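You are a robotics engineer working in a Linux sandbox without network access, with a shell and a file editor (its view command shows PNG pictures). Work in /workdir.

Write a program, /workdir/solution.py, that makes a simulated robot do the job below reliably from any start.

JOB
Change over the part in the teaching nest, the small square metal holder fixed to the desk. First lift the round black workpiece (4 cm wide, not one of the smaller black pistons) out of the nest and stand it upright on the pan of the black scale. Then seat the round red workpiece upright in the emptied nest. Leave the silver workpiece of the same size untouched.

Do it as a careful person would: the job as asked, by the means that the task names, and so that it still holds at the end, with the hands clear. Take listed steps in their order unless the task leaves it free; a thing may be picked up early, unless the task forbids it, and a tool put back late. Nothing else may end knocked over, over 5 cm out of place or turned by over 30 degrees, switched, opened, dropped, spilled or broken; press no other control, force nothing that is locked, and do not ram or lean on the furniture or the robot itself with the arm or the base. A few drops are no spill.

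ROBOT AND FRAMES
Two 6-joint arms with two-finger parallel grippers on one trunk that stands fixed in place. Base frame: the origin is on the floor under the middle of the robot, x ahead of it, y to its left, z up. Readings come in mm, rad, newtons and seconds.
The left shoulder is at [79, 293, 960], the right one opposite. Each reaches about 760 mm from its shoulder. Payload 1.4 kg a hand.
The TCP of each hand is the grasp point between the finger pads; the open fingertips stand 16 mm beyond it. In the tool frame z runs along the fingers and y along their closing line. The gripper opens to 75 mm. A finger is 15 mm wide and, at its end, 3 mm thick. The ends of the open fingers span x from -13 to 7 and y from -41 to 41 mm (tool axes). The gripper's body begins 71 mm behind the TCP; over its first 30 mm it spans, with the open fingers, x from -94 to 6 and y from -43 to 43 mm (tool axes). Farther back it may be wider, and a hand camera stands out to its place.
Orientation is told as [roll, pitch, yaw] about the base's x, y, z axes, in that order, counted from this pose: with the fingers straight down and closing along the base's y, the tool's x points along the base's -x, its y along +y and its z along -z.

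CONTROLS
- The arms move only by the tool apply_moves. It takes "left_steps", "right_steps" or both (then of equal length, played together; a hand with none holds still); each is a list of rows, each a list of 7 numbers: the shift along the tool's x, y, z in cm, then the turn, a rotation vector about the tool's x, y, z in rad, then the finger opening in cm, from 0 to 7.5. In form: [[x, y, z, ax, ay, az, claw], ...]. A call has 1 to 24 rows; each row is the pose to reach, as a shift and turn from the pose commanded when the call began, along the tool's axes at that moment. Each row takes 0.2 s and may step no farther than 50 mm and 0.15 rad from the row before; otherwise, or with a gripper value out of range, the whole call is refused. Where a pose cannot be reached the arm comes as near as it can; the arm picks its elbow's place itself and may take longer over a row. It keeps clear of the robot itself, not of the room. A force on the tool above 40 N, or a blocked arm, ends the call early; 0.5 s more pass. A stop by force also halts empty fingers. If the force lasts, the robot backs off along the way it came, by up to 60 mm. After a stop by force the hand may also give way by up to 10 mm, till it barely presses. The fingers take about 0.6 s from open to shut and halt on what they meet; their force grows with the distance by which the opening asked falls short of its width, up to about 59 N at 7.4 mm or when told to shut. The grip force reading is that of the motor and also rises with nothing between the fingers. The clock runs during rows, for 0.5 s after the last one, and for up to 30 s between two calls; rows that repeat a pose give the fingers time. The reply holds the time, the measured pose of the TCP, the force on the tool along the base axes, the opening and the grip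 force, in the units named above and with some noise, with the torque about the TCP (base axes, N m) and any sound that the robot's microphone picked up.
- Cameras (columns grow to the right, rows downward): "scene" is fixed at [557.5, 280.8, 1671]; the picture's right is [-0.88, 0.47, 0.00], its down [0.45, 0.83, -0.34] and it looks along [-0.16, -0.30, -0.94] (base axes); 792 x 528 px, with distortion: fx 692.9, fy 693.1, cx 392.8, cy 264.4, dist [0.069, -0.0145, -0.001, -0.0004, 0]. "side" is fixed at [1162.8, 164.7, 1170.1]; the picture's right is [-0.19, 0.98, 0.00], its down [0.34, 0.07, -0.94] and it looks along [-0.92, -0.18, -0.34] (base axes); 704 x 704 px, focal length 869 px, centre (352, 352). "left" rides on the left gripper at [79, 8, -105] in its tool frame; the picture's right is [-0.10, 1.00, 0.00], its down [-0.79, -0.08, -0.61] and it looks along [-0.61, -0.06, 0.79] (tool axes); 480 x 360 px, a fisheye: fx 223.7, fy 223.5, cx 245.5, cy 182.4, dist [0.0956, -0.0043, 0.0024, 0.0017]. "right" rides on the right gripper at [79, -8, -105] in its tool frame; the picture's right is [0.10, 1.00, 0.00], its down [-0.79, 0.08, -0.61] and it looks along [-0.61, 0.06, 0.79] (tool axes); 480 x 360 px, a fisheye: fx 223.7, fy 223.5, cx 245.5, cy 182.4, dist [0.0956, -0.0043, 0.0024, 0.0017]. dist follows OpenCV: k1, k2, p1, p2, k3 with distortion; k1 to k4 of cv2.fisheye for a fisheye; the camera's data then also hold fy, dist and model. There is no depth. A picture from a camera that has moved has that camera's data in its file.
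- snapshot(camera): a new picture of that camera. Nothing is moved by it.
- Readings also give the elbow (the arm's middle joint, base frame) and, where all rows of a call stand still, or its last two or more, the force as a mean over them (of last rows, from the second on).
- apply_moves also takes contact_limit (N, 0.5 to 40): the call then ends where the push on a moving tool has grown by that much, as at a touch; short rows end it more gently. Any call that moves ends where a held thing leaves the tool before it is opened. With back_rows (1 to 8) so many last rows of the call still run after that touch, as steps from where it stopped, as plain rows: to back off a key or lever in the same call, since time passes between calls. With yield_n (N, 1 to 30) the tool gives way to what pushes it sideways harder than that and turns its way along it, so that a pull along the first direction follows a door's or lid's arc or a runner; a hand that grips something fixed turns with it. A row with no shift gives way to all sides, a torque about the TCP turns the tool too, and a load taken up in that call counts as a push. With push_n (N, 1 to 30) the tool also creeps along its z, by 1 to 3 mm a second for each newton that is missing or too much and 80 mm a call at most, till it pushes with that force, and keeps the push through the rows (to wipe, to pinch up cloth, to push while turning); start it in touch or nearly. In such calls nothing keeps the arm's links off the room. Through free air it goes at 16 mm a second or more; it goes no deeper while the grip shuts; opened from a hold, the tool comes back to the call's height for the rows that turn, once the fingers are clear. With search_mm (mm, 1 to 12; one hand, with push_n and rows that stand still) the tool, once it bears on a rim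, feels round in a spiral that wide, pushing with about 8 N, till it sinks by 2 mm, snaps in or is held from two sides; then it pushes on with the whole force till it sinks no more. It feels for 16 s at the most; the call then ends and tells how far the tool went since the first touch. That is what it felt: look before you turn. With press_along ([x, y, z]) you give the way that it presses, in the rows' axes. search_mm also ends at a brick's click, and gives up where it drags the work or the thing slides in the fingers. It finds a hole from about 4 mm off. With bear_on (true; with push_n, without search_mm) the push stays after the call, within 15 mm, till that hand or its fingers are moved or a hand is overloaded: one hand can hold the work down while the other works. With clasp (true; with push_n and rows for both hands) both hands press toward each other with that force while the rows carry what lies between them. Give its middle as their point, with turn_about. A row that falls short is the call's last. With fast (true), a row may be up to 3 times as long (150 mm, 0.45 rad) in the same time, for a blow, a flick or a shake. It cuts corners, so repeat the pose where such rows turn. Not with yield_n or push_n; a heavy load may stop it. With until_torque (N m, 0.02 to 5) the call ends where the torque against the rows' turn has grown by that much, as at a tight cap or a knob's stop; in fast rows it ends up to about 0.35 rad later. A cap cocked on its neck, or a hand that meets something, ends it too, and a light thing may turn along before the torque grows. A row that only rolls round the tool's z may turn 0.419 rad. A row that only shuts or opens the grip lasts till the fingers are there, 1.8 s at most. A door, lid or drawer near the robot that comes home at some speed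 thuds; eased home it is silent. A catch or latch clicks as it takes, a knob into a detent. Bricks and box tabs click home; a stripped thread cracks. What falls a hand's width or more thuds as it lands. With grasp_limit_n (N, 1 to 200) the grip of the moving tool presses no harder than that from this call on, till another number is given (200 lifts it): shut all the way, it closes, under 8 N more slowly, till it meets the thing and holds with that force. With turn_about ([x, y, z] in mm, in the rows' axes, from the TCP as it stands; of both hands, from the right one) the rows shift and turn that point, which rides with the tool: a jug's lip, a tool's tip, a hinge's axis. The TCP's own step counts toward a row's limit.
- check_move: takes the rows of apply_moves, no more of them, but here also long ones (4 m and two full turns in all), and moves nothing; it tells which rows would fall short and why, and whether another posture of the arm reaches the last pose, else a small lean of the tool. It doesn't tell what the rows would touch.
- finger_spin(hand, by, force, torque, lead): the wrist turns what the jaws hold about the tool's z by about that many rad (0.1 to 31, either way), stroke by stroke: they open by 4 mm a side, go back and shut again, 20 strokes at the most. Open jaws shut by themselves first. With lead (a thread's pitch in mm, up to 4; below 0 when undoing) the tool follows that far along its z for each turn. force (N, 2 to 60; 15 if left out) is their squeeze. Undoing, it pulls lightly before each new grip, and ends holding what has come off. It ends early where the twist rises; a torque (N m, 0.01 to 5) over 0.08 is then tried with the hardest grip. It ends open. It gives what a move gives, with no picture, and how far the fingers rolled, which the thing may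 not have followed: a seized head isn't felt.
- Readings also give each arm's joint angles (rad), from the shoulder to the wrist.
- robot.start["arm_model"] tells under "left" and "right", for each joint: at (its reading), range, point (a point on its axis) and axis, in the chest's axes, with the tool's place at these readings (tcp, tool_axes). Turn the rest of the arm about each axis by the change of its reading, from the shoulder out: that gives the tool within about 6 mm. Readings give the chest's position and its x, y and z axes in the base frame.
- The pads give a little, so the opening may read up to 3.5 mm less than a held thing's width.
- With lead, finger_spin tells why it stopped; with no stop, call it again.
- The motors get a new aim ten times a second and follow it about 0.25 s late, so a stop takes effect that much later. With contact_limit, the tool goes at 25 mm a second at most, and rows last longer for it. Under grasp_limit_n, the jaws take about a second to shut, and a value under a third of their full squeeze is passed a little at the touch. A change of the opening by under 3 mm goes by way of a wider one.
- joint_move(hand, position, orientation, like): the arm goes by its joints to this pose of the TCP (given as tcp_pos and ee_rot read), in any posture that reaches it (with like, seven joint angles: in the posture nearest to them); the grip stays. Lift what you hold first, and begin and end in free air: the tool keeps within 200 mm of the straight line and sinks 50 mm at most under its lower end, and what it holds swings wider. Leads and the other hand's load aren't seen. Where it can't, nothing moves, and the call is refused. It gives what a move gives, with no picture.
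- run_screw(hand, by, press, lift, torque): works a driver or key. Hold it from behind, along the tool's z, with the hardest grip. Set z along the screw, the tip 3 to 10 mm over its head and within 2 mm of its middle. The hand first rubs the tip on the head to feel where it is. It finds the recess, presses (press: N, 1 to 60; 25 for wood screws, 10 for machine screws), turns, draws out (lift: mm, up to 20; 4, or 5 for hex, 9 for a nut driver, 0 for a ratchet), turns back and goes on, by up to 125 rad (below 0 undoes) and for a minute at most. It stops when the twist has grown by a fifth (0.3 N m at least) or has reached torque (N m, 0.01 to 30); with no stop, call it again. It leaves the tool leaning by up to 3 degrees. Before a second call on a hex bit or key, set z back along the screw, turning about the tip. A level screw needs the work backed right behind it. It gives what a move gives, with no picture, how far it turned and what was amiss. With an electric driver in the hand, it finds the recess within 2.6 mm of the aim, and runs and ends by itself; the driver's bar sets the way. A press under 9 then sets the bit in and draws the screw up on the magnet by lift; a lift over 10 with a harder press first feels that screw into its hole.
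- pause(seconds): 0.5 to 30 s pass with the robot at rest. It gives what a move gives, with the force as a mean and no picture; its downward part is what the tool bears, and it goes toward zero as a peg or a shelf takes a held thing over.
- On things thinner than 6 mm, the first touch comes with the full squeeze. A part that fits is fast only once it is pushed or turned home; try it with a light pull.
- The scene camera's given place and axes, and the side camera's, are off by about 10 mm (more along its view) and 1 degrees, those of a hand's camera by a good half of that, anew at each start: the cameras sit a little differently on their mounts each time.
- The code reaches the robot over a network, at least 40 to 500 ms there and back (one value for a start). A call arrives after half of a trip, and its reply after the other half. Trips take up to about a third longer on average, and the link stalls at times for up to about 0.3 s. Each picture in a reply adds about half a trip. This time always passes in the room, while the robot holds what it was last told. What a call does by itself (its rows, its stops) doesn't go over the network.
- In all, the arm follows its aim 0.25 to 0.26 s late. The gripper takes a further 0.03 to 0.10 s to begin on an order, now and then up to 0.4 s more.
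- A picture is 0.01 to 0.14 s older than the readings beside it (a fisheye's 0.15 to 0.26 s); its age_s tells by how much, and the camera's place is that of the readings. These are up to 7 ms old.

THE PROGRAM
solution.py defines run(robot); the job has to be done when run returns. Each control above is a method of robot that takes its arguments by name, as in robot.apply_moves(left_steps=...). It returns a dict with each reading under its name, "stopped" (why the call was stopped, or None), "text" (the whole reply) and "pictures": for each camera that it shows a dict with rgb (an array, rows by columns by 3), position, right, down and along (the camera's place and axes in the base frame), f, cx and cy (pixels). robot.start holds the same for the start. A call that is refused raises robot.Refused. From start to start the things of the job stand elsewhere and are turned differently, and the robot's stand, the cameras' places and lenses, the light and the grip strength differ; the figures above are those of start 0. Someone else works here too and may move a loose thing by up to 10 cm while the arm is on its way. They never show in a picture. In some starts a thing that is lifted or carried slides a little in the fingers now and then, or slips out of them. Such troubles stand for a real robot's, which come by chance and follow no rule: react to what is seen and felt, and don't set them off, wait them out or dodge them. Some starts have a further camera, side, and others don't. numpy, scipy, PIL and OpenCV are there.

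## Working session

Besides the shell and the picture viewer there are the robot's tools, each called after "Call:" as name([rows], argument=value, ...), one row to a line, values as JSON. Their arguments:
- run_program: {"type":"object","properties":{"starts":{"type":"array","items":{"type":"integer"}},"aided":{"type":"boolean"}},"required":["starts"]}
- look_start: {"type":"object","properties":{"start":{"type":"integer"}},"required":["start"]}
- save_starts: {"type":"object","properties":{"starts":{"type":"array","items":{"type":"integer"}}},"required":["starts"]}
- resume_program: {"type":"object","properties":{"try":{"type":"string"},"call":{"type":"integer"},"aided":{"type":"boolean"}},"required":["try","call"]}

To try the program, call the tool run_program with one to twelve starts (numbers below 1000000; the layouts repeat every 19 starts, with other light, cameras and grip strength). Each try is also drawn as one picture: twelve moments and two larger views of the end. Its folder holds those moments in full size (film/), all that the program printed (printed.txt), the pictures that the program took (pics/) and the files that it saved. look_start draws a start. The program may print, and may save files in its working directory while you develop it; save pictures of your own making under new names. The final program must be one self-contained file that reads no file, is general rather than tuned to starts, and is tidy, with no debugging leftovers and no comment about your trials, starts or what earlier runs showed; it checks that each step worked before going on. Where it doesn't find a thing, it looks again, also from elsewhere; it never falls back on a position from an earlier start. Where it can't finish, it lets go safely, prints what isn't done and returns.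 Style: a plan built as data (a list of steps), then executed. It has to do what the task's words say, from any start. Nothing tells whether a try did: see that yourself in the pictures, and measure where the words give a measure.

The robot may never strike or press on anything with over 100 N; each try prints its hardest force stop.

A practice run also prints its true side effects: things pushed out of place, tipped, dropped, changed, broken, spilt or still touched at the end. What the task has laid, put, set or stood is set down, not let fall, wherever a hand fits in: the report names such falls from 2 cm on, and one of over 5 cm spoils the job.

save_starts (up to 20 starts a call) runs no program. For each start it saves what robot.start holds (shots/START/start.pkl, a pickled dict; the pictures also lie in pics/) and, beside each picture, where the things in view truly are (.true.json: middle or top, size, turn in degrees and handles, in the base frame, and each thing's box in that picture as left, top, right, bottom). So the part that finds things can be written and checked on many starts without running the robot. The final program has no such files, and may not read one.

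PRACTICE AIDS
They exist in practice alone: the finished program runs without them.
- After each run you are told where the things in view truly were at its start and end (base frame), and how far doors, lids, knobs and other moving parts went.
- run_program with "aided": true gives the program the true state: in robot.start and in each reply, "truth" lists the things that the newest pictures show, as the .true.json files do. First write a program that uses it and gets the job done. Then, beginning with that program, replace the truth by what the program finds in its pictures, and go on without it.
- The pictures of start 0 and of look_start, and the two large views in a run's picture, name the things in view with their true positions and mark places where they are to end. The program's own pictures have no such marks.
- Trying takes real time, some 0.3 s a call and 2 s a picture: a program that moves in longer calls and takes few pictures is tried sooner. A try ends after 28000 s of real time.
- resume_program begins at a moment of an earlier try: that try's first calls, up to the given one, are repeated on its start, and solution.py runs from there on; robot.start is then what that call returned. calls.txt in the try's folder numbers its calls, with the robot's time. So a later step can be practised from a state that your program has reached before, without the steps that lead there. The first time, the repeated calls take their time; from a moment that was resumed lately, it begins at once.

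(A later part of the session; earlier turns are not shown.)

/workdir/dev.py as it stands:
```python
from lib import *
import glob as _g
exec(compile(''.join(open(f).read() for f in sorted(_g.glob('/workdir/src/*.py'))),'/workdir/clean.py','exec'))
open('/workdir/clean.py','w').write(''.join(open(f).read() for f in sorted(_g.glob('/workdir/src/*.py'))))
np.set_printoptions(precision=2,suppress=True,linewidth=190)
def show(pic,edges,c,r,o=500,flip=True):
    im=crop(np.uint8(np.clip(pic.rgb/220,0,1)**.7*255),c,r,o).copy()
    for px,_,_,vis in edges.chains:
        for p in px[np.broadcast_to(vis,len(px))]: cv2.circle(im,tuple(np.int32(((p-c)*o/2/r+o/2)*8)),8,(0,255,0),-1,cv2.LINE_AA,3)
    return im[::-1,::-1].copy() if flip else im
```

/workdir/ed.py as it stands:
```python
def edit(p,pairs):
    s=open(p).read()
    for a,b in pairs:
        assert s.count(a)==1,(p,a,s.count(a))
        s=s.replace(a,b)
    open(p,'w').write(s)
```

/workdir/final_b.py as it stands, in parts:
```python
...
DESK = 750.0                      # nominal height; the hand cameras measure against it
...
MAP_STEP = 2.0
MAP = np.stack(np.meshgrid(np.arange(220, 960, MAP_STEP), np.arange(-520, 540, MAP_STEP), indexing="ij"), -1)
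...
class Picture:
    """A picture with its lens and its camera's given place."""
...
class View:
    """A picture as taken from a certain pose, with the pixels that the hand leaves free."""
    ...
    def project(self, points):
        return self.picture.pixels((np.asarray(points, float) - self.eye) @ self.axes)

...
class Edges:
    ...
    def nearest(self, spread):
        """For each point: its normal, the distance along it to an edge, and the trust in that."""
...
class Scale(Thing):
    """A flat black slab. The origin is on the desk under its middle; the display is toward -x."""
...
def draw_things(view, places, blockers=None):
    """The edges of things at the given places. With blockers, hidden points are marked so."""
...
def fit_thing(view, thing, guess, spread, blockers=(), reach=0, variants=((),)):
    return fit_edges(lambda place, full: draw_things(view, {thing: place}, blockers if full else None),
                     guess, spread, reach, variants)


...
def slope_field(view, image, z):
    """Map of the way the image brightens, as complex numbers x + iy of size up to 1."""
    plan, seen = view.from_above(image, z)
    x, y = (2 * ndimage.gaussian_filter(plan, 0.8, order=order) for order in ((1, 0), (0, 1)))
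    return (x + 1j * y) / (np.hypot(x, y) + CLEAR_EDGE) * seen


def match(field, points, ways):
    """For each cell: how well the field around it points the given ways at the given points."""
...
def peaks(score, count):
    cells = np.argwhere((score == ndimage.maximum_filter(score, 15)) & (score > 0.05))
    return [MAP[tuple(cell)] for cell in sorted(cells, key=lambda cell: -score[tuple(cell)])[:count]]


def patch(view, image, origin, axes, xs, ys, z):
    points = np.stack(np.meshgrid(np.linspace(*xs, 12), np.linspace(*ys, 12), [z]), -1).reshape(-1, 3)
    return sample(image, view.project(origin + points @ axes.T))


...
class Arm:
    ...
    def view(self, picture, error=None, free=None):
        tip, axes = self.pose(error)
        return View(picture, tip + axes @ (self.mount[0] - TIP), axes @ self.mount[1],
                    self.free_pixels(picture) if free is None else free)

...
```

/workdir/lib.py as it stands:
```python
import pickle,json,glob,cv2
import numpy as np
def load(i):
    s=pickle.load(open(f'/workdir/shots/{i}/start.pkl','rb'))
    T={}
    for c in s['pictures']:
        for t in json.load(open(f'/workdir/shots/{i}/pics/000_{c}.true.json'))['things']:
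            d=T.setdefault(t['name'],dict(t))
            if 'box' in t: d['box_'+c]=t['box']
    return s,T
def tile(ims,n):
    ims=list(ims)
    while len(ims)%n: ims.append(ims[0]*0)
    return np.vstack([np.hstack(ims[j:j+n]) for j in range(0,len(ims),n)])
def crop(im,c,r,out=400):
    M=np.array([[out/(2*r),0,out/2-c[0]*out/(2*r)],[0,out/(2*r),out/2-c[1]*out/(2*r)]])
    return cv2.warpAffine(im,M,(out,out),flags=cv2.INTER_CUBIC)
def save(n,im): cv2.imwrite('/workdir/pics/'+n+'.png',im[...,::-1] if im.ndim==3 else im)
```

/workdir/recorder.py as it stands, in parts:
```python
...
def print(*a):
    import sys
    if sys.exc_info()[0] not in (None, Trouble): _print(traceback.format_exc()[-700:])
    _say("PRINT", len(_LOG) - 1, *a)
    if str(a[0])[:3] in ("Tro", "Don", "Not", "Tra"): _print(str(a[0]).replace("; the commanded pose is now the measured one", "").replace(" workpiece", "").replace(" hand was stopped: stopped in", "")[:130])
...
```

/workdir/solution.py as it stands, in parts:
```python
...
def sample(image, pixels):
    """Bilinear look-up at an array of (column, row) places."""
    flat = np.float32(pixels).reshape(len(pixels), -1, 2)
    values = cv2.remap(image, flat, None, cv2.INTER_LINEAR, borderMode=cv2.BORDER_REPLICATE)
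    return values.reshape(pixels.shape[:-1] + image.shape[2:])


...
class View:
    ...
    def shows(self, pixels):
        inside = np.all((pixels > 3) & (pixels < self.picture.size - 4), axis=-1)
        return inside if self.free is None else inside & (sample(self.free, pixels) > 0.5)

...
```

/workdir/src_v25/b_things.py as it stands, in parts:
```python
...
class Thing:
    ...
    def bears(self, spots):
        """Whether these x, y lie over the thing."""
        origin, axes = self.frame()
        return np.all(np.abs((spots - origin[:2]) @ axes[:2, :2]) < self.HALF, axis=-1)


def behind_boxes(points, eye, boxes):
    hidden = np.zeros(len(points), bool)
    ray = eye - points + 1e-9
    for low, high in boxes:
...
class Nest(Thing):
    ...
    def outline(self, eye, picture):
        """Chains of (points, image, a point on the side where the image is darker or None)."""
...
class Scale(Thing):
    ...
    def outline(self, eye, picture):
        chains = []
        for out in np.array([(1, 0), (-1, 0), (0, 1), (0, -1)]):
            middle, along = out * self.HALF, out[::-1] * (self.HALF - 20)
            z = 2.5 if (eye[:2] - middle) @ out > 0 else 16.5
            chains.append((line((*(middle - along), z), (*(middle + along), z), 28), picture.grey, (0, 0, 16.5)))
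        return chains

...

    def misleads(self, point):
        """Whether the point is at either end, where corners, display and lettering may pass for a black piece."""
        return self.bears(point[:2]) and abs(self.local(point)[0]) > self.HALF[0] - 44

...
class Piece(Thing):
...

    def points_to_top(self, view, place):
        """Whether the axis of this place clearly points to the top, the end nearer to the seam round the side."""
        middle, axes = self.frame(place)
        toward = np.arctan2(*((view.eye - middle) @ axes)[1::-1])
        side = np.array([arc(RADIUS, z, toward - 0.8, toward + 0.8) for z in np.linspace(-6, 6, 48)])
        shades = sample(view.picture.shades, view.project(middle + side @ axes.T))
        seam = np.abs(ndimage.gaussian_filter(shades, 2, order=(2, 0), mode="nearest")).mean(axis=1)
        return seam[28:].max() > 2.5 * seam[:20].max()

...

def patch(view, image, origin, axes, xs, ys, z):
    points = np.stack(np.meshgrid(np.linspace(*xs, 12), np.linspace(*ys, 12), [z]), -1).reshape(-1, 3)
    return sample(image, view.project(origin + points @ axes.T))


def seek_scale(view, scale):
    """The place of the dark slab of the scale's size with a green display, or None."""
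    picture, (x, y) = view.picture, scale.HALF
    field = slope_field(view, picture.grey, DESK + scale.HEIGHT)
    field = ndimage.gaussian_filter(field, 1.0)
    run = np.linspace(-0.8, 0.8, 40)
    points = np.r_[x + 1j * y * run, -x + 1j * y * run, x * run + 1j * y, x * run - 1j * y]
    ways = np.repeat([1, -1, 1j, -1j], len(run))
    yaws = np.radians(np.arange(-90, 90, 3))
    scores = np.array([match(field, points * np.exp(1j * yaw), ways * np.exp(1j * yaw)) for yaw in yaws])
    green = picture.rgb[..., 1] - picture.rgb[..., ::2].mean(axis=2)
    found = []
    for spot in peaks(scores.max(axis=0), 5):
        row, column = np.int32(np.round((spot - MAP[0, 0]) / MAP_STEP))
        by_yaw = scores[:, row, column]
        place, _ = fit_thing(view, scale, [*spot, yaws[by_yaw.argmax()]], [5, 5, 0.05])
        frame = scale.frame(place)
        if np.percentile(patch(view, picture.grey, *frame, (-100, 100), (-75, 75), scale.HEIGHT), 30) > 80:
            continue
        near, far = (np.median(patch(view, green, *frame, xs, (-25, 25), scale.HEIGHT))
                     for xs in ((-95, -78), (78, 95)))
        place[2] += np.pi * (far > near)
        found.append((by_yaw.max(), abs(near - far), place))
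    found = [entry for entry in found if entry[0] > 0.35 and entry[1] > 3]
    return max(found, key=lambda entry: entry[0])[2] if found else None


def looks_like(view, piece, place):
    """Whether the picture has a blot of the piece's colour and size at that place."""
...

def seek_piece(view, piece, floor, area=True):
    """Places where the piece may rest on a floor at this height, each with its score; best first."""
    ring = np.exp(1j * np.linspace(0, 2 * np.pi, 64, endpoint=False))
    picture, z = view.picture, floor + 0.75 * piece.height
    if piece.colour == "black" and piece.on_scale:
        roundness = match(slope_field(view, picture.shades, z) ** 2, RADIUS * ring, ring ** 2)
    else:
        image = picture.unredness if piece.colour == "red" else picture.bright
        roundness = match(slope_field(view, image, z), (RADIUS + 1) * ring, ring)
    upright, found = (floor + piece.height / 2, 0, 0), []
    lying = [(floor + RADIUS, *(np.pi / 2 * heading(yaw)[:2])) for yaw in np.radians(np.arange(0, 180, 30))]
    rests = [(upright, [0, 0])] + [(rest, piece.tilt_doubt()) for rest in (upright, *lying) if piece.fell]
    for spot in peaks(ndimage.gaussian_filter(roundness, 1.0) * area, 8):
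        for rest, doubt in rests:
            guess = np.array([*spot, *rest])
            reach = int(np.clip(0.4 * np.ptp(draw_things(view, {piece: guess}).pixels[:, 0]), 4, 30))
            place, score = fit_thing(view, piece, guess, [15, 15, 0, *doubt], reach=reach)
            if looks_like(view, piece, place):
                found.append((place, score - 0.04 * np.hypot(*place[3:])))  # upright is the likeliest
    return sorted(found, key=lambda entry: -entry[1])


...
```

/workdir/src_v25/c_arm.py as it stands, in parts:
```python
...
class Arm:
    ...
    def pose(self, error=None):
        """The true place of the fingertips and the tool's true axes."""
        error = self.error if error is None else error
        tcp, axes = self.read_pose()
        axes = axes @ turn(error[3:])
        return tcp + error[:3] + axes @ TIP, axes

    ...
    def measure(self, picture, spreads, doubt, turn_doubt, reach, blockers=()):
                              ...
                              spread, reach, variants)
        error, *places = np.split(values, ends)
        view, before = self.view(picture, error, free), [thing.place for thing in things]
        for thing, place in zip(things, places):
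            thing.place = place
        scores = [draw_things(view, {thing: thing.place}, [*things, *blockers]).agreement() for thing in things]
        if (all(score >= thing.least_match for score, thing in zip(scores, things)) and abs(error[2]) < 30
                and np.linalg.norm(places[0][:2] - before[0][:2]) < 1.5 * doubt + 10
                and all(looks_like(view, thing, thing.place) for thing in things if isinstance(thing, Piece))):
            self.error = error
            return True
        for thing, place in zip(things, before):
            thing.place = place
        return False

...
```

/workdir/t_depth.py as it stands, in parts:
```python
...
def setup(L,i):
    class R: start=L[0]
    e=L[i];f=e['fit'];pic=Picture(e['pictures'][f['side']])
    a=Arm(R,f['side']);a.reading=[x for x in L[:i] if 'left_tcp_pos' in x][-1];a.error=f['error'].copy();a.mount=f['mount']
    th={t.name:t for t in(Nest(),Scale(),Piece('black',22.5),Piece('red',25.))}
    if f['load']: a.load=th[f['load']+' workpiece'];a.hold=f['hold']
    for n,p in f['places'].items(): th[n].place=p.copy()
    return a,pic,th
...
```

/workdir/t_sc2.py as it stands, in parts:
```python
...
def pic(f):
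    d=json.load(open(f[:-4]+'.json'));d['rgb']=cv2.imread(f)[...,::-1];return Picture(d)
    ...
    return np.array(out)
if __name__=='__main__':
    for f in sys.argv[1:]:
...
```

```bash
cd /workdir && cat > t_v.py <<'EOF'
from t_sc2 import *
from lib import *
R=dict(pickle.load(open('sc3.pkl','rb')))
ims=[]
for k in ['023_start384','022_start213','023_start385','016_start114','022_start218','023_start381','013_start15','025_start504']:
    f=f'runs/{k}/pics/006_scene.png';v=View(pic(f));c=R[f]
    print(k);print(c)
    im=cv2.imread(f)[...,::-1].copy()
    ims.append(crop(im,v.project([*c[0,:2],768]),150,320))
save('a',tile(ims,4))
EOF
python t_v.py
```

```text
023_start384
[[ 544.37  -77.55   -1.57    0.48    0.49   39.81   34.44   -0.28   -0.21    5.08]
 [ 572.95 -100.15    0.      0.47    0.58   40.94   35.01    9.1    -3.2    14.35]
 [ 544.57 -124.46   -1.57    0.46    0.46   39.71   34.7    -0.67    0.25    5.45]
 [ 517.81 -101.64   -0.      0.45    0.37   41.13   34.43   -0.22   -1.28    4.75]
 [ 605.07  -99.91    0.01    0.37    0.49   44.92   36.96   -0.41   -0.44   11.35]]
022_start213
[[ 563.95 -104.56    0.01    0.66    0.72   36.29   34.44    4.38   -0.84    9.11]
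 [ 592.3  -128.88   -1.56    0.46    0.45   36.61   34.71   -0.9     1.14    5.42]
 [ 699.39    9.9     0.01    0.46    0.48   83.03   36.32    0.93   15.84   95.7 ]
 [ 591.86  -79.82   -1.56    0.45    0.47   36.43   34.56    1.34   -0.96    4.74]
 [ 786.69   37.56   -1.56    0.37    0.36  120.8    80.29    1.09   19.57   93.99]]
023_start385
[[ 621.09 -129.85   -0.01    0.65    0.65   93.58   66.38    5.18   -0.58   23.92]
 [ 749.5   -21.69   -0.      0.5     0.45   91.11   71.89    1.47   14.84   83.21]
 [ 751.7  -314.19   -0.      0.5     0.87  135.82  125.91    2.68    0.22   15.36]
 [ 749.21  -65.42   -0.01    0.38    0.37  106.69   72.12   -1.54   15.69   83.88]
 [ 714.55 -314.06   -0.      0.34    0.6   137.06  126.29   -0.      2.23   15.43]]
016_start114
[[534.24 -94.93  -0.01   0.47   0.43  67.72  40.54   7.98  -1.87  20.97]
 [683.58  24.46  -0.01   0.39   0.31 113.82  78.95   1.12  18.66  83.01]
 [438.48 -87.53  -0.01   0.37   0.32  53.51  38.31   0.31  -0.89   7.19]
 [752.88  43.31  -1.58   0.36   0.26 123.11  90.95   1.61  17.59  83.31]
 [701.09 -46.    -1.58   0.35   0.28 123.13  96.43  17.22   0.45  86.07]]
022_start218
[[ 528.87 -165.5    -0.      0.47    0.43   64.67   38.74    7.71   -2.48   22.25]
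 [ 662.71  -45.44    0.01    0.4     0.54  108.44   69.53    0.63   13.27   83.16]
 [ 433.92 -159.4    -0.      0.38    0.34   51.76   36.46   -0.59   -1.04    6.85]
 [ 748.08  -27.68   -1.54    0.35    0.24  123.43   80.67    1.11   16.9    83.36]
 [ 501.73 -141.14    1.57    0.35    0.41   49.54   38.65   -0.33   -1.2    18.79]]
023_start381
[[579.35 -51.41  -0.01   0.55   0.87  77.92  49.48   7.47  -2.88   8.57]
 [713.39  62.81  -0.01   0.47   0.49 111.6   68.02  -0.34  11.74  90.46]
 [579.46 -17.63  -0.     0.38   0.45  82.6   58.35  -0.34  -2.75   8.45]
 [437.05 -50.97  -0.01   0.37   0.34 157.43  53.14  -2.26  -1.62   8.21]
 [797.19  86.26  -1.57   0.36   0.33 122.79  73.43  -1.45  14.95  95.93]]
013_start15
[[ 603.57  -98.53   -0.      0.78    0.65   34.05   32.65    6.21   -0.54    4.5 ]
 [ 731.26   10.94   -0.      0.48    0.41   87.7    34.24    2.11   18.09   97.31]
 [ 627.68  -68.81   -1.57    0.44    0.48   33.82   32.59    1.31   -0.61    3.77]
 [ 627.7  -123.1    -1.57    0.43    0.46   34.1    32.69   -0.8     2.11    3.95]
 [ 650.66  -94.7     0.05    0.4     0.31   34.1    32.94   -0.58    0.52    3.95]]
025_start504
[[ 531.34 -152.27    0.      0.73    0.68   38.55   34.78    2.21   -0.55   16.58]
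 [ 663.65  -39.58    0.02    0.48    0.39   73.19   37.39    1.11   15.98   93.21]
 [ 556.73 -127.58   -1.57    0.44    0.49   38.74   34.58    1.14   -0.79    6.59]
 [ 556.55 -178.65   -1.58    0.43    0.46   38.39   34.42   -0.78    1.27    8.76]
 [ 556.63 -150.33   -1.57    0.4     0.32   38.78   34.53   -0.35   -0.31    6.28]]
```

View /workdir/pics/a.png

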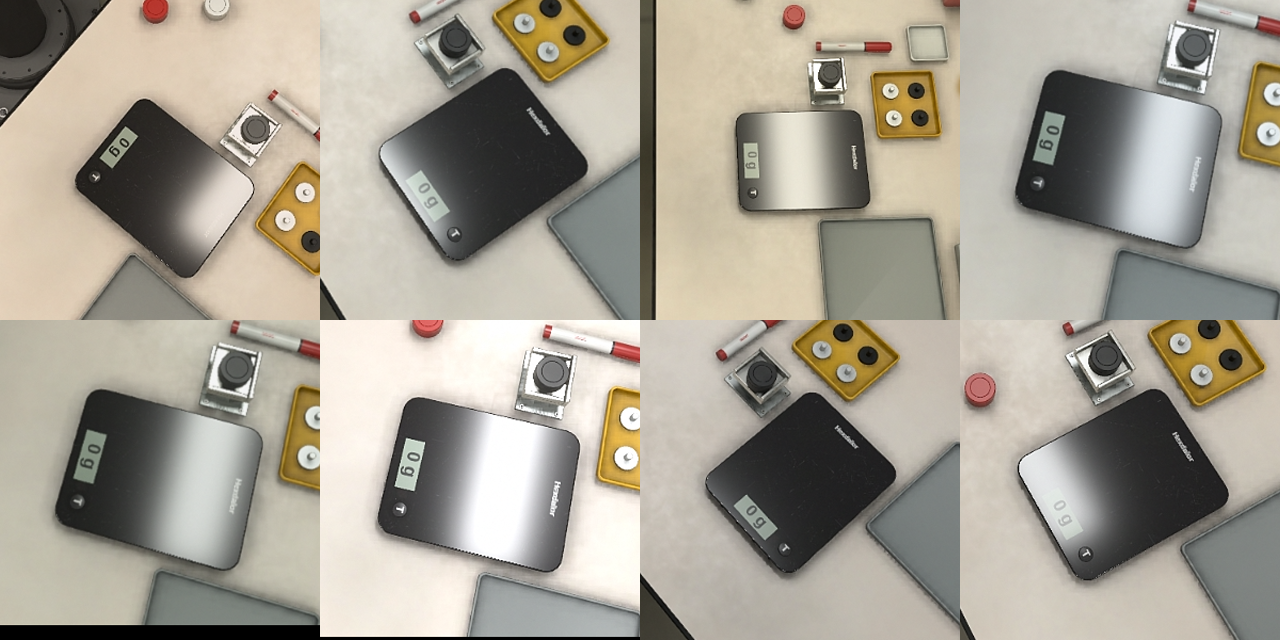

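Call:
save_starts(starts=[620,621,622,623,624,625,626,627,628,629,630,631,632,633,634,635,636,637,638,639])

```text
shots/620: start.pkl, pics/000_scene.true.json, pics/000_right.true.json, pics/000_left.true.json, pics/000_side.true.json
shots/621: start.pkl, pics/000_scene.true.json, pics/000_right.true.json, pics/000_left.true.json, pics/000_side.true.json
shots/622: start.pkl, pics/000_scene.true.json, pics/000_right.true.json, pics/000_left.true.json, pics/000_side.true.json
shots/623: start.pkl, pics/000_scene.true.json, pics/000_right.true.json, pics/000_left.true.json, pics/000_side.true.json
shots/624: start.pkl, pics/000_scene.true.json, pics/000_right.true.json, pics/000_left.true.json, pics/000_side.true.json
shots/625: start.pkl, pics/000_scene.true.json, pics/000_right.true.json, pics/000_left.true.json, pics/000_side.true.json
shots/626: start.pkl, pics/000_scene.true.json, pics/000_right.true.json, pics/000_left.true.json, pics/000_side.true.json
shots/627: start.pkl, pics/000_scene.true.json, pics/000_right.true.json, pics/000_left.true.json, pics/000_side.true.json
shots/628: start.pkl, pics/000_scene.true.json, pics/000_right.true.json, pics/000_left.true.json, pics/000_side.true.json
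shots/629: start.pkl, pics/000_scene.true.json, pics/000_right.true.json, pics/000_left.true.json, pics/000_side.true.json
shots/630: start.pkl, pics/000_scene.true.json, pics/000_right.true.json, pics/000_left.true.json, pics/000_side.true.json
shots/631: start.pkl, pics/000_scene.true.json, pics/000_right.true.json, pics/000_left.true.json, pics/000_side.true.json
shots/632: start.pkl, pics/000_scene.true.json, pics/000_right.true.json, pics/000_left.true.json, pics/000_side.true.json
shots/633: start.pkl, pics/000_scene.true.json, pics/000_right.true.json, pics/000_left.true.json, pics/000_side.true.json
shots/634: start.pkl, pics/000_scene.true.json, pics/000_right.true.json, pics/000_left.true.json, pics/000_side.true.json
shots/635: start.pkl, pics/000_scene.true.json, pics/000_right.true.json, pics/000_left.true.json, pics/000_side.true.json
shots/636: start.pkl, pics/000_scene.true.json, pics/000_right.true.json, pics/000_left.true.json, pics/000_side.true.json
shots/637: start.pkl, pics/000_scene.true.json, pics/000_right.true.json, pics/000_left.true.json, pics/000_side.true.json
shots/638: start.pkl, pics/000_scene.true.json, pics/000_right.true.json, pics/000_left.true.json, pics/000_side.true.json
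shots/639: start.pkl, pics/000_scene.true.json, pics/000_right.true.json, pics/000_left.true.json, pics/000_side.true.json
```

Call:
save_starts(starts=[640,641,642,643,644,645,646,647,648,649,650,651,652,653,654,655,656,657,658,659])

```text
shots/640: start.pkl, pics/000_scene.true.json, pics/000_right.true.json, pics/000_left.true.json, pics/000_side.true.json
shots/641: start.pkl, pics/000_scene.true.json, pics/000_right.true.json, pics/000_left.true.json, pics/000_side.true.json
shots/642: start.pkl, pics/000_scene.true.json, pics/000_right.true.json, pics/000_left.true.json, pics/000_side.true.json
shots/643: start.pkl, pics/000_scene.true.json, pics/000_right.true.json, pics/000_left.true.json, pics/000_side.true.json
shots/644: start.pkl, pics/000_scene.true.json, pics/000_right.true.json, pics/000_left.true.json, pics/000_side.true.json
shots/645: start.pkl, pics/000_scene.true.json, pics/000_right.true.json, pics/000_left.true.json, pics/000_side.true.json
shots/646: start.pkl, pics/000_scene.true.json, pics/000_right.true.json, pics/000_left.true.json, pics/000_side.true.json
shots/647: start.pkl, pics/000_scene.true.json, pics/000_right.true.json, pics/000_left.true.json, pics/000_side.true.json
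shots/648: start.pkl, pics/000_scene.true.json, pics/000_right.true.json, pics/000_left.true.json, pics/000_side.true.json
shots/649: start.pkl, pics/000_scene.true.json, pics/000_right.true.json, pics/000_left.true.json, pics/000_side.true.json
shots/650: start.pkl, pics/000_scene.true.json, pics/000_right.true.json, pics/000_left.true.json, pics/000_side.true.json
shots/651: start.pkl, pics/000_scene.true.json, pics/000_right.true.json, pics/000_left.true.json, pics/000_side.true.json
shots/652: start.pkl, pics/000_scene.true.json, pics/000_right.true.json, pics/000_left.true.json, pics/000_side.true.json
shots/653: start.pkl, pics/000_scene.true.json, pics/000_right.true.json, pics/000_left.true.json, pics/000_side.true.json
shots/654: start.pkl, pics/000_scene.true.json, pics/000_right.true.json, pics/000_left.true.json, pics/000_side.true.json
shots/655: start.pkl, pics/000_scene.true.json, pics/000_right.true.json, pics/000_left.true.json, pics/000_side.true.json
shots/656: start.pkl, pics/000_scene.true.json, pics/000_right.true.json, pics/000_left.true.json, pics/000_side.true.json
shots/657: start.pkl, pics/000_scene.true.json, pics/000_right.true.json, pics/000_left.true.json, pics/000_side.true.json
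shots/658: start.pkl, pics/000_scene.true.json, pics/000_right.true.json, pics/000_left.true.json, pics/000_side.true.json
shots/659: start.pkl, pics/000_scene.true.json, pics/000_right.true.json, pics/000_left.true.json, pics/000_side.true.json
```

```bash
cd /workdir && cat > t_sc4.py <<'EOF'
from t_sc2 import *
import pickle
from multiprocessing import Pool
def cands2(view,scale,er=3):
    picture, (x, y) = view.picture, scale.HALF
    field = slope_field(view, ndimage.minimum_filter(picture.grey,er), DESK + scale.HEIGHT)
    run = np.linspace(-0.8, 0.8, 40)
    points = np.r_[x + 1j * y * run, -x + 1j * y * run, x * run + 1j * y, x * run - 1j * y]
    ways = np.repeat([1, -1, 1j, -1j], len(run))
    points=points+ways*(er-1)/2*1.3
    yaws = np.radians(np.arange(-90, 90, 3))
    scores = np.array([match(field, points * np.exp(1j * yaw), ways * np.exp(1j * yaw)) for yaw in yaws])
    green = picture.rgb[..., 1] - picture.rgb[..., ::2].mean(axis=2)
    out=[]
    for spot in peaks(scores.max(axis=0), 6):
        row, column = np.int32(np.round((spot - MAP[0, 0]) / MAP_STEP))
        by_yaw = scores[:, row, column]
        place, ag = fit_thing(view, scale, [*spot, yaws[by_yaw.argmax()]], [5, 5, 0.05])
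        E=draw_things(view,{scale:place},[])
        _,d,t,vis=E.nearest(2.0)
        good=(t*(np.abs(d)<3.5)).reshape(4,-1);vis=vis.reshape(4,-1)
        sides=(good.sum(1)+1)/(vis.sum(1)+2)
        frame = scale.frame(place)
        p=patch(view, picture.grey, *frame, (-100, 100), (-75, 75), scale.HEIGHT)
        near, far = (np.median(patch(view, green, *frame, xs, (-25, 25), scale.HEIGHT)) for xs in ((-95, -78), (78, 95)))
        sat=patch(view,np.ptp(picture.rgb,axis=2),*frame,(-100,100),(-75,75),scale.HEIGHT)
        out.append([*place,by_yaw.max(),sides.mean(),sides.min(),vis.mean(),np.percentile(p,10),near-far,np.percentile(sat,90)])
    return np.array(out)
if __name__=='__main__':
  for k in ['023_start384','023_start385','016_start114','022_start218','023_start381','025_start504']:
    f=f'runs/{k}/pics/006_scene.png';v=View(pic(f));print(k)
    print(cands2(v,Scale(),5)[:4])
EOF
python t_sc4.py; cat t_depth.py | head -30; cat recorder.py; cat t_hand.py
```

```text
023_start384
[[ 568.79 -100.12    0.01    0.7     0.95    0.94    1.     33.94   13.02   17.52]
 [ 544.37  -77.55   -1.57    0.53    0.55    0.12    1.     34.44   -0.07    8.36]
 [ 544.57 -124.45   -1.57    0.52    0.52    0.05    1.     34.7    -0.92    7.83]
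 [ 706.46   15.24    0.      0.48    0.66    0.47    1.     84.33  -14.31   93.47]]
023_start385
[[ 621.09 -129.85   -0.01    0.84    0.9     0.81    1.     66.38    5.76   25.02]
 [ 751.7  -314.19   -0.      0.57    0.78    0.5     0.75  125.91    2.47   15.71]
 [ 749.48  -21.69   -0.      0.56    0.57    0.34    1.     71.91  -13.44   97.11]
 [ 622.46 -106.01    0.07    0.46    0.54    0.04    1.     66.96    5.09   24.97]]
016_start114
[[ 530.75  -88.81   -0.01    0.78    0.9     0.82    1.     38.69   11.72   21.74]
 [ 530.58 -110.63   -0.01    0.51    0.57    0.04    1.     38.      9.85   21.68]
 [ 669.57   24.6     0.      0.5     0.65    0.46    1.     74.13  -12.58   89.23]
 [ 566.99  -89.41   -0.01    0.45    0.56    0.12    1.     47.54   -0.17   21.87]]
022_start218
[[ 528.9  -159.89   -0.01    0.79    0.9     0.84    1.     38.3    10.78   24.24]
 [ 662.71  -45.44    0.01    0.53    0.63    0.47    1.     69.53  -12.65   90.07]
 [ 528.19 -179.51   -0.02    0.53    0.58    0.04    1.     39.19    9.9    24.01]
 [ 662.29  -20.15    0.02    0.44    0.45    0.24    1.     81.53   -7.96   89.19]]
023_start381
[[579.34 -51.4   -0.01   0.9    0.94   0.91   1.    49.48  10.34   9.72]
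 [713.39  62.81  -0.01   0.56   0.66   0.47   1.    68.02 -12.08  99.97]
 [439.68 313.36  -0.01   0.48   0.51   0.08   1.   192.47  -1.27   7.95]
 [437.02 -49.96  -0.01   0.46   0.42   0.25   1.    53.4   -0.75   8.67]]
025_start504
[[ 531.4  -152.28    0.      0.89    0.94    0.92    1.     34.86    2.76   22.18]
 [ 664.06  -41.99    0.      0.55    0.65    0.53    1.     37.28  -15.33  104.02]
 [ 556.73 -127.58   -1.57    0.5     0.56    0.19    1.     34.58    1.93   10.41]
 [ 556.55 -178.65   -1.58    0.49    0.5     0.05    1.     34.42   -2.07   13.26]]
from dev import *
import sys,time
def setup(L,i):
    class R: start=L[0]
    e=L[i];f=e['fit'];pic=Picture(e['pictures'][f['side']])
    a=Arm(R,f['side']);a.reading=[x for x in L[:i] if 'left_tcp_pos' in x][-1];a.error=f['error'].copy();a.mount=f['mount']
    th={t.name:t for t in(Nest(),Scale(),Piece('black',22.5),Piece('red',25.))}
    if f['load']: a.load=th[f['load']+' workpiece'];a.hold=f['hold']
    for n,p in f['places'].items(): th[n].place=p.copy()
    return a,pic,th
if __name__=='__main__':
    L=pickle.load(open('runs/019_start8/log.pkl','rb'))
    for i in (275,278,283,289):
        a,pic,th=setup(L,i);n=th['nest'];e0=a.error.copy()
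        s=n.seat()-a.view(pic).eye;s/=np.linalg.norm(s)
        for d in (0,-5,-10,-15,-20,-25):
            a.error=e0+np.r_[d*s,0,0,0];t=time.time()
            ok=a.measure(pic,{n:[0,0,0]},(3,0.03),7,[n])
            print(i,d,ok,np.round(a.scores,2),np.round((a.error-e0)[:3]@s,1),a.error[:3],np.degrees(a.error[3:]),round(time.time()-t,2))


# ---- practice recorder (not part of the final file)
import pickle, traceback, time
np.set_printoptions(precision=1, suppress=True, linewidth=200)
_LOG, _TXT = [], []
def _say(*a): _TXT.append(" ".join(str(x) for x in a))
class _Rec:
    def __init__(s, r): s._r = r; s.start = r.start; s.Refused = r.Refused; _LOG.append(dict(r.start, kind="start"))
    def __getattr__(s, n):
        def f(**k):
            r = getattr(s._r, n)(**k); _LOG.append(dict(r, kind=n, args=k))
            if r.get("stopped"): _say("   STOP", len(_LOG) - 1, r["stopped"])
            for l in r["text"].splitlines():
                if "sound" in l.lower() or "out of reach" in l: _say("   TEXT", len(_LOG) - 1, l[:200])
            return r
        return f
def _wrap(cls, n, after):
    if not hasattr(cls, n): return
    f = getattr(cls, n)
    def g(s, *a, **k):
        i = len(_LOG); r = f(s, *a, **k); after(s, a, r, i); return r
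    setattr(cls, n, g)
def _m(s, a, r, i):
    _LOG[-1]["fit"] = dict(side=s.side, error=s.error, mount=s.mount, hold=s.hold, load=s.load and s.load.colour, ok=r, places={t.name: t.place for t in a[1]})
    _say(i - 1, "measure", s.side, [t.name[:5] for t in a[1]], r, np.round(np.array(getattr(s, "scores", 0)) * 100), "err", s.error[:3], np.degrees(s.error[3:]), "tip", s.pose()[0], np.degrees(yaw_and_lean(s.pose()[1])), [t.place[:2] for t in a[1]])
_wrap(Arm, "measure", _m)
_wrap(Arm, "see_load", lambda s, a, r, i: _say(i - 1, "load", np.round(getattr(s, "load_score", 0), 2), s.hold[:3], np.degrees(s.hold[3:]), "gap", s.gap()))
_wrap(Arm, "steer", lambda s, a, r, i: _say(i, "steer", r, len(_LOG) - i, "miss", s.pose()[0] - a[0], "lead", s.command[0] - s.read_pose()[0]))
_wrap(Arm, "glide", lambda s, a, r, i: _say(i, "glide", a[0], "miss", s.pose()[0] - a[0]))
_wrap(Arm, "touch_down", lambda s, a, r, i: _say(i, "touch", r, len(_LOG) - i, "miss", s.pose()[0] - a[0], np.diff([x[s.side + "_tcp_pos"][2] for x in _LOG[i:] if s.side + "_tcp_pos" in x])))
_wrap(Arm, "fit_mount", lambda s, a, r, i: _say(i - 1, "mount", s.side, r[0][0], round(float(r[1]), 2)))
_wrap(Job, "approach", lambda s, a, r, i: _say("PRINT", i, "yaw off", np.round(np.degrees(r[0] - s.arm.bearing(a[0].place))), np.round(np.degrees(r[1]))))
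_run = run
_print = print
def print(*a):
    import sys
    if sys.exc_info()[0] not in (None, Trouble): _print(traceback.format_exc()[-700:])
    _say("PRINT", len(_LOG) - 1, *a)
    if str(a[0])[:3] in ("Tro", "Don", "Not", "Tra"): _print(str(a[0]).replace("; the commanded pose is now the measured one", "").replace(" workpiece", "").replace(" hand was stopped: stopped in", "")[:130])
def run(robot):
    try: _run(_Rec(robot))
    except Exception: print(traceback.format_exc())
    finally:
        pickle.dump(_LOG, open("log.pkl", "wb")); open("log.txt", "w").write("\n".join(_TXT) + "\n")
from dev import *
import sys,time
class R: pass
rng=np.random.default_rng(int(sys.argv[1]))
for st in (0,2,3,8,13,15):
    L=pickle.load(open(f'runs/004_start{st}/log.pkl','rb'));T={t['name']:t for t in L[0]['truth']}
    rb=R();rb.start=L[0];arm=Arm(rb,'left');shots=[];k=0
    n=Nest();b=Piece('black',22.5);tn=np.array(T['teaching nest on the desk']['top']);tb=np.array(T['black workpiece']['centre']);off=np.r_[rng.normal(0,16,2),0]
    b.place=np.r_[tb[:2]+off[:2],799.25,0,0];n.place=np.r_[b.place[:2],rng.normal(0,.02)]
    for r in L:
        if r['kind']!='snap': arm.reading=r;continue
        if 'left' not in r['pictures']: continue
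        pic=Picture(r['pictures']['left'])
        if r['tag']=='cal':
            shots.append((pic,arm.gap()))
            if len(shots)==2: arm.mount,sc=arm.fit_mount(shots)
        if r['tag']=='nest' and k<4:
            t=time.time()
            ok=arm.measure(pic,{n:[4,4,0] if k==0 else [2,2,0],b:[0]*5},[(18,.05),(5,.02),(3,.01),(2,.01)][k],[45,14,8,6][k]);k+=1
            print(st,ok,np.array(arm.scores),np.round(arm.error[:3]-off,1),np.round(np.degrees(arm.error[3:]),1),'black in nest',np.round(n.local(b.place[:3])[:2],1),round(time.time()-t,1))
```

```bash
cd /workdir && cat dev.py && python - <<'EOF'
from ed import edit
edit('src/b_things.py',[
('''        return np.all(np.abs((spots - origin[:2]) @ axes[:2, :2]) < self.HALF, axis=-1)
''','''        return np.all(np.abs((spots - origin[:2]) @ axes[:2, :2]) < self.HALF, axis=-1)

    def looks_right(self, view, place, blockers=()):
        """Whether the picture bears out this place beyond the mere match of the outline."""
        return True
'''),
('''    def misleads(self, point):
''','''    def face(self, view, place, xs=(-100, 100), ys=(-75, 75)):
        """The colours of the points that the view shows of this part of its top."""
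        origin, axes = self.frame(place)
        points = np.stack(np.meshgrid(np.linspace(*xs, 14), np.linspace(*ys, 14), [self.HEIGHT]), -1).reshape(-1, 3)
        pixels = view.project(origin + points @ axes.T)
        return sample(view.picture.rgb, pixels)[view.shows(pixels)]

    def faintest_side(self, view, place, blockers=()):
        """The share of its rim that is found along the side where it is least so; hidden points count half."""
        _, distance, trust, visible = draw_things(view, {self: place}, blockers).nearest(2.0)
        return np.where(visible, trust * (np.abs(distance) < 3.5), 0.6).reshape(4, -1).mean(axis=1).min()

    def looks_right(self, view, place, blockers=()):
        """A rim on all sides, and a top without colour that is black where it doesn't glare."""
        face = self.face(view, place)
        return (len(face) > 20 and np.percentile(face, 10) < 100 and np.percentile(np.ptp(face, axis=1), 85) < 50
                and self.faintest_side(view, place, blockers) > 0.4)

    def misleads(self, point):
'''),
('''    def points_to_top(self, view, place):
''','''    def looks_right(self, view, place, blockers=()):
        """A blot of the piece's colour and size."""
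        picture, middle = view.picture, view.project(place[:3])
        rim = draw_things(view, {self: place}).pixels - middle
        inner, outer = middle + np.vstack([0.3 * rim, 0.7 * rim]), middle + 1.35 * rim
        if view.shows(middle + rim).mean() < 0.7:
            return False
        unred, bright = (sample(image, inner[view.shows(inner)]) for image in (picture.unredness, picture.bright))
        if self.colour == "red":
            return np.percentile(unred, 72) < -22 and np.median(sample(picture.unredness, outer)) > -22
        return np.percentile(bright, 80) < 125 and np.median(unred) > -15

    def points_to_top(self, view, place):
'''),
('if looks_like(view, piece, place):','if piece.looks_right(view, place):'),
])
s=open('src/b_things.py').read()
a=s.index('def patch(view');b=s.index('def seek_piece(')
s=s[:a]+'''def seek_scale(view, scale):
    """The place of the scale, or None. It is sought by its rim, which stays dark where the top glares."""
    field = slope_field(view, ndimage.minimum_filter(view.picture.grey, 5), DESK + scale.HEIGHT)
    run, (x, y) = np.linspace(-0.8, 0.8, 40), scale.HALF + 2.6
    points = np.r_[x + 1j * y * run, -x + 1j * y * run, x * run + 1j * y, x * run - 1j * y]
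    ways = np.repeat([1, -1, 1j, -1j], len(run))
    yaws = np.radians(np.arange(-90, 90, 3))
    scores = np.array([match(field, points * np.exp(1j * yaw), ways * np.exp(1j * yaw)) for yaw in yaws])
    for spot in peaks(scores.max(axis=0), 5):
        row, column = np.int32(np.round((spot - MAP[0, 0]) / MAP_STEP))
        by_yaw = scores[:, row, column]
        place, _ = fit_thing(view, scale, [*spot, yaws[by_yaw.argmax()]], [5, 5, 0.05])
        if by_yaw.max() > 0.5 and scale.looks_right(view, place):
            near, far = (np.median(np.r_[scale.face(view, place, xs, (-25, 25)) @ [-0.5, 1, -0.5], 0])
                         for xs in ((-95, -78), (78, 95)))
            return place + [0, 0, np.pi * (far > near + 3)]  # the display is the greener end
    return None


'''+s[b:]
open('src/b_things.py','w').write(s)
edit('src/c_arm.py',[('and all(looks_like(view, thing, thing.place) for thing in things if isinstance(thing, Piece))):','and all(thing.looks_right(view, thing.place, [*things, *blockers]) for thing in things)):')])
EOF
./build.sh clean; grep -n "looks_like\|patch(" solution.py
cat > t_sc5.py <<'EOF'
from t_depth import *
import glob
np.set_printoptions(precision=2,suppress=True,linewidth=170)
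out=[];names=[]
for d in sorted(glob.glob('runs/01[2-9]_*')+glob.glob('runs/02[0-24]_*')):
    try: L=pickle.load(open(d+'/log.pkl','rb'))
    except Exception: continue
    if 'arm_model' not in L[0]: continue
    nest=None
    for i,e in enumerate(L):
        if 'fit' not in e or not e['fit']['ok']: continue
        nest=e['fit']['places'].get('nest',nest)
        if 'scale' not in e['fit']['places']: continue
        a,pic,th=setup(L,i);s=th['scale'];v=a.view(pic);th['nest'].place=nest
        bl=[t for t in th.values() if t.place is not None]
        face=s.face(v,s.place)
        out.append([len(face),np.percentile(face,10),np.percentile(np.ptp(face,axis=1),85),s.faintest_side(v,s.place,bl),a.pose()[0][2]]);names.append((d,i))
out=np.array(out);print(len(out))
for q in (0,1,5,50,95,99,100): print(q,np.percentile(out,q,axis=0))
for i in np.argsort(out[:,3])[:10]: print(names[i],out[i])
for i in np.argsort(-out[:,1])[:5]: print(names[i],out[i])
EOF
python t_sc5.py
```

```text
from lib import *
import glob as _g
exec(compile(''.join(open(f).read() for f in sorted(_g.glob('/workdir/src/*.py'))),'/workdir/clean.py','exec'))
open('/workdir/clean.py','w').write(''.join(open(f).read() for f in sorted(_g.glob('/workdir/src/*.py'))))
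np.set_printoptions(precision=2,suppress=True,linewidth=190)
def show(pic,edges,c,r,o=500,flip=True):
    im=crop(np.uint8(np.clip(pic.rgb/220,0,1)**.7*255),c,r,o).copy()
    for px,_,_,vis in edges.chains:
        for p in px[np.broadcast_to(vis,len(px))]: cv2.circle(im,tuple(np.int32(((p-c)*o/2/r+o/2)*8)),8,(0,255,0),-1,cv2.LINE_AA,3)
    return im[::-1,::-1].copy() if flip else im
1232 solution.py
385
0 [106.    12.47   2.1    0.12 774.94]
1 [113.68  18.04   2.39   0.38 777.64]
5 [125.    22.8    2.79   0.58 779.31]
50 [146.    29.37   4.37   0.6  803.55]
95 [180.    37.01  10.28   0.78 836.15]
99 [189.16  43.87  26.54   0.82 839.94]
100 [196.    68.95  34.97   0.82 921.26]
('runs/022_start203', 114) [165.    22.62   3.6    0.12 805.69]
('runs/021_start6', 45) [162.    30.16   6.46   0.36 829.88]
('runs/014_start3', 34) [162.    27.71   5.28   0.37 830.93]
('runs/017_start3', 34) [161.    27.68   5.08   0.38 831.11]
('runs/016_start110', 63) [153.    51.44  31.7    0.38 784.75]
('runs/013_start0', 34) [157.    34.13   3.91   0.39 834.76]
('runs/016_start107', 36) [156.    35.12   3.41   0.39 833.79]
('runs/014_start9', 47) [155.    33.08   3.43   0.44 837.28]
('runs/013_start16', 60) [156.    34.36   4.25   0.44 832.85]
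('runs/014_start13', 36) [178.    33.64   3.28   0.44 838.26]
('runs/016_start100', 60) [147.    68.95  34.97   0.6  776.88]
('runs/016_start110', 53) [157.    52.42  29.68   0.48 790.34]
('runs/016_start110', 63) [153.    51.44  31.7    0.38 784.75]
('runs/016_start110', 44) [182.    44.14  25.01   0.54 802.83]
('runs/013_start7', 37) [159.    43.82  10.3    0.58 828.48]
```

```bash
cd /workdir && python - <<'EOF'
from ed import edit
s=open('src/b_things.py').read()
a=s.index('    def faintest_side(');b=s.index('    def misleads(')
s=s[:a]+'''    def faintest_side(self, view, place):
        """How well the least clear side of its rim shows; points out of sight count as middling."""
        _, distance, trust, visible = draw_things(view, {self: place}, ()).nearest(2.0)
        return np.where(visible, trust * (np.abs(distance) < 3.5), 0.6).reshape(4, -1).mean(axis=1).min()

    def looks_right(self, view, place):
        """A top without colour that is black where it doesn't glare."""
        face = self.face(view, place)
        tint = np.ptp(face, axis=1) / (face.max(axis=1) + 30)
        return len(face) > 20 and np.percentile(face, 10) < 100 and np.percentile(tint, 85) < 0.3

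'''+s[b:]
s=s.replace('def looks_right(self, view, place, blockers=()):','def looks_right(self, view, place):')
s=s.replace('if by_yaw.max() > 0.5 and scale.looks_right(view, place):','if by_yaw.max() > 0.5 and scale.looks_right(view, place) and scale.faintest_side(view, place) > 0.45:')
open('src/b_things.py','w').write(s)
edit('src/c_arm.py',[('thing.looks_right(view, thing.place, [*things, *blockers])','thing.looks_right(view, thing.place)')])
EOF
./build.sh clean
cat > t_sc6.py <<'EOF'
from t_depth import *
import json
def pic(f):
    d=json.load(open(f[:-4]+'.json'));d['rgb']=cv2.imread(f)[...,::-1];return Picture(d)
s=Scale();ims=[]
for i in (49,52,57,63,70,78):
    p=pic(f'runs/025_start504/pics/{i:03d}_right.png');v=View(p);pl=np.array([663.6,-39.6,3.16])
    face=s.face(v,pl);tint=np.ptp(face,axis=1)/(face.max(1)+30)
    print(i,len(face),np.percentile(face,10),np.percentile(tint,[50,85]),s.looks_right(v,pl))
for d,i in (('runs/022_start203',114),('runs/021_start6',45),('runs/016_start110',63)):
    L=pickle.load(open(d+'/log.pkl','rb'));a,p,th=setup(L,i);v=a.view(p);s=th['scale'];print(s.place,a.error)
    ims.append(show(p,draw_things(v,{s:s.place},[]),np.array([240,180]),230,420))
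save('a',tile(ims,3))
EOF
python t_sc6.py; ls runs/023_start385/pics | head -30 | grep png
```

```text
1232 solution.py
49 196 22.569786 [0.03 0.49] False
52 176 21.024895 [0.04 0.59] False
57 184 18.384651 [0.04 0.53] False
63 189 24.699303 [0.05 0.52] False
70 193 29.68825 [0.04 0.45] False
78 185 17.664198 [0.04 0.51] False
[ 626.14 -179.02    0.03] [ -1.08 -23.94  -9.5   -0.03   0.04  -0.03]
[545.07 -49.44  -0.06] [-33.48  -2.71   9.03   0.01  -0.02   0.04]
[620.34 -92.98   0.  ] [-12.79  17.91  -2.05   0.02  -0.01  -0.04]
000_left.png
000_right.png
000_scene.png
000_side.png
006_scene.png
007_scene.png
010_left.png
014_left.png
018_left.png
024_right.png
028_right.png
032_right.png
036_right.png
039_right.png
046_right.png
```

View /workdir/pics/a.png

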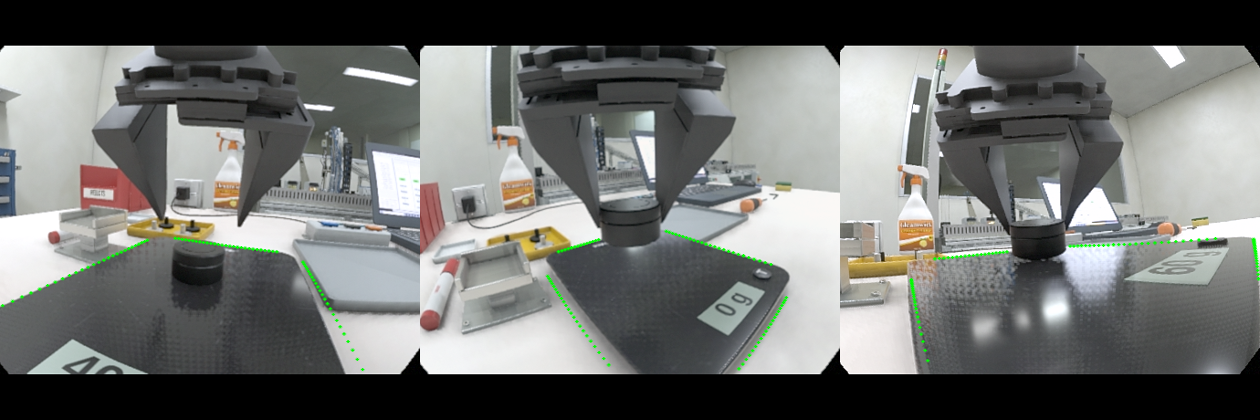

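```bash
cd /workdir && cat > t_sc7.py <<'EOF'
import os
os.environ['OMP_NUM_THREADS']='1';os.environ['OPENBLAS_NUM_THREADS']='1'
from dev import *
import json,sys
cv2.setNumThreads(1)
from multiprocessing import Pool
def pic(f):
    d=json.load(open(f[:-4]+'.json'));d['rgb']=cv2.imread(f)[...,::-1];return Picture(d)
TR={}
for i in list(range(19))+list(range(100,119))+list(range(600,660)):
    for f in glob.glob(f'shots/{i}/pics/*.true.json'):
        for t in json.load(open(f))['things']:
            if t['name']=='parts scale pan': TR[i%19]=np.array(t['top'][:2])-[18,0]
def one(f):
    v=View(pic(f));s=Scale();p=seek_scale(v,s);st=int(f.split('/')[1].split('start')[-1])
    if p is None: return f,None
    face=s.face(v,p);tint=np.ptp(face,axis=1)/(face.max(1)+30)
    return f,np.r_[p[:2]-TR[st%19],p[2],s.faintest_side(v,p),np.percentile(face,10),np.percentile(tint,85)]
if __name__=='__main__':
    fs={}
    for d in sorted(glob.glob('runs/*')):
        g=sorted(glob.glob(d+'/pics/*_scene.png'))
        if len(g)>1 and int(d[5:8])>=12: fs[d.split('start')[1]]=[g[1],g[-1]]
    fs=sum(fs.values(),[])+sorted(glob.glob('shots/6*/pics/000_scene.png'))+['runs/023_start385/pics/018_left.png']
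    with Pool(2) as p: R=p.map(one,fs)
    print(len(R),'none:',[f.split('/')[1] for f,r in R if r is None])
    R=[x for x in R if x[1] is not None];B=np.array([r for f,r in R])
    for q in (0,5,50,95,100): print(q,np.percentile(B,q,axis=0))
    for f,r in R:
        if np.abs(r[:2]).max()>32 or abs(r[2])>.07 or r[3]<.6 or 'left' in f: print(f,r)
EOF
time python t_sc7.py; cat t_scene.py
```

```text
196 none: ['013_start0', '013_start0', '014_start12', '014_start12', '025_start507', '025_start507', '601', '613', '623', '625', '626', '630', '643', '644', '656', '023_start385']
0 [-29.58 -24.85  -0.03   0.48  27.51   0.02]
5 [-22.85 -17.29  -0.02   0.53  29.06   0.04]
50 [-0.66  0.48 -0.    0.92 32.81  0.07]
95 [18.97 21.54  0.01  0.98 43.11  0.09]
100 [26.08 30.2   0.03  0.99 65.86  0.09]
runs/013_start16/pics/178_scene.png [-1.97 -1.66 -0.03  0.58 30.44  0.06]
runs/014_start13/pics/006_scene.png [-13.79   9.48  -0.     0.48  32.15   0.06]
runs/014_start13/pics/178_scene.png [-13.79   9.49  -0.     0.5   31.23   0.06]
runs/016_start102/pics/006_scene.png [ 6.81 24.57 -0.01  0.52 32.14  0.06]
runs/016_start102/pics/149_scene.png [ 6.83 24.56 -0.01  0.51 30.59  0.06]
runs/016_start103/pics/006_scene.png [ 4.17 -2.96  0.02  0.53 33.35  0.03]
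runs/016_start103/pics/181_scene.png [ 4.16 -2.99  0.02  0.53 32.28  0.03]
runs/022_start217/pics/006_scene.png [-8.97 12.66 -0.01  0.59 29.94  0.05]
runs/022_start217/pics/146_scene.png [-9.01 12.66 -0.02  0.6  28.98  0.05]
runs/023_start387/pics/006_scene.png [-26.93 -13.57   0.01   0.51  32.15   0.04]
runs/023_start387/pics/140_scene.png [-26.85 -13.54   0.01   0.5   30.51   0.04]
shots/603/pics/000_scene.png [-8.09 15.78  0.01  0.55 32.16  0.06]
shots/620/pics/000_scene.png [-12.69  30.2    0.01   0.53  31.63   0.05]
shots/648/pics/000_scene.png [ 19.84 -14.08  -0.     0.59  34.34   0.04]
shots/655/pics/000_scene.png [ 3.5   3.63  0.    0.51 32.75  0.05]
from dev import *
import sys,time
for i in (map(int,sys.argv[1:]) if sys.argv[1:] else range(20)):
    s,T=load(i);t=time.time();v=View(Picture(s['pictures']['scene']))
    sc=Scale();n=Nest();b=Piece('black',22.5);r=Piece('red',25.)
    a=seek_scale(v,sc);bs=seek_piece(v,b,n.base);c=seek_nest(v,n,b);d=seek_piece(v,r,DESK)
    tn=T['teaching nest on the desk']['top']
    if c: b.place=c[1];ns=draw_things(v,{n:c[0]},[b]).agreement()
    print(i,'scale',None if a is None else np.round(a-[*T['parts scale']['centre'][:2],0],2),'nest',c and (np.round(c[0]-[*tn[:2],0],2),np.round(c[1][:2]-T['black workpiece']['centre'][:2],1),round(float(ns),2)),np.array([x[1] for x in bs[:2]]),'red',d and np.round(d[0][0][:2]-T['red workpiece']['centre'][:2]),np.array([x[1] for x in d[:2]]),round(time.time()-t,1))
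real	1m34.803s
user	2m54.093s
sys	0m6.659s
```

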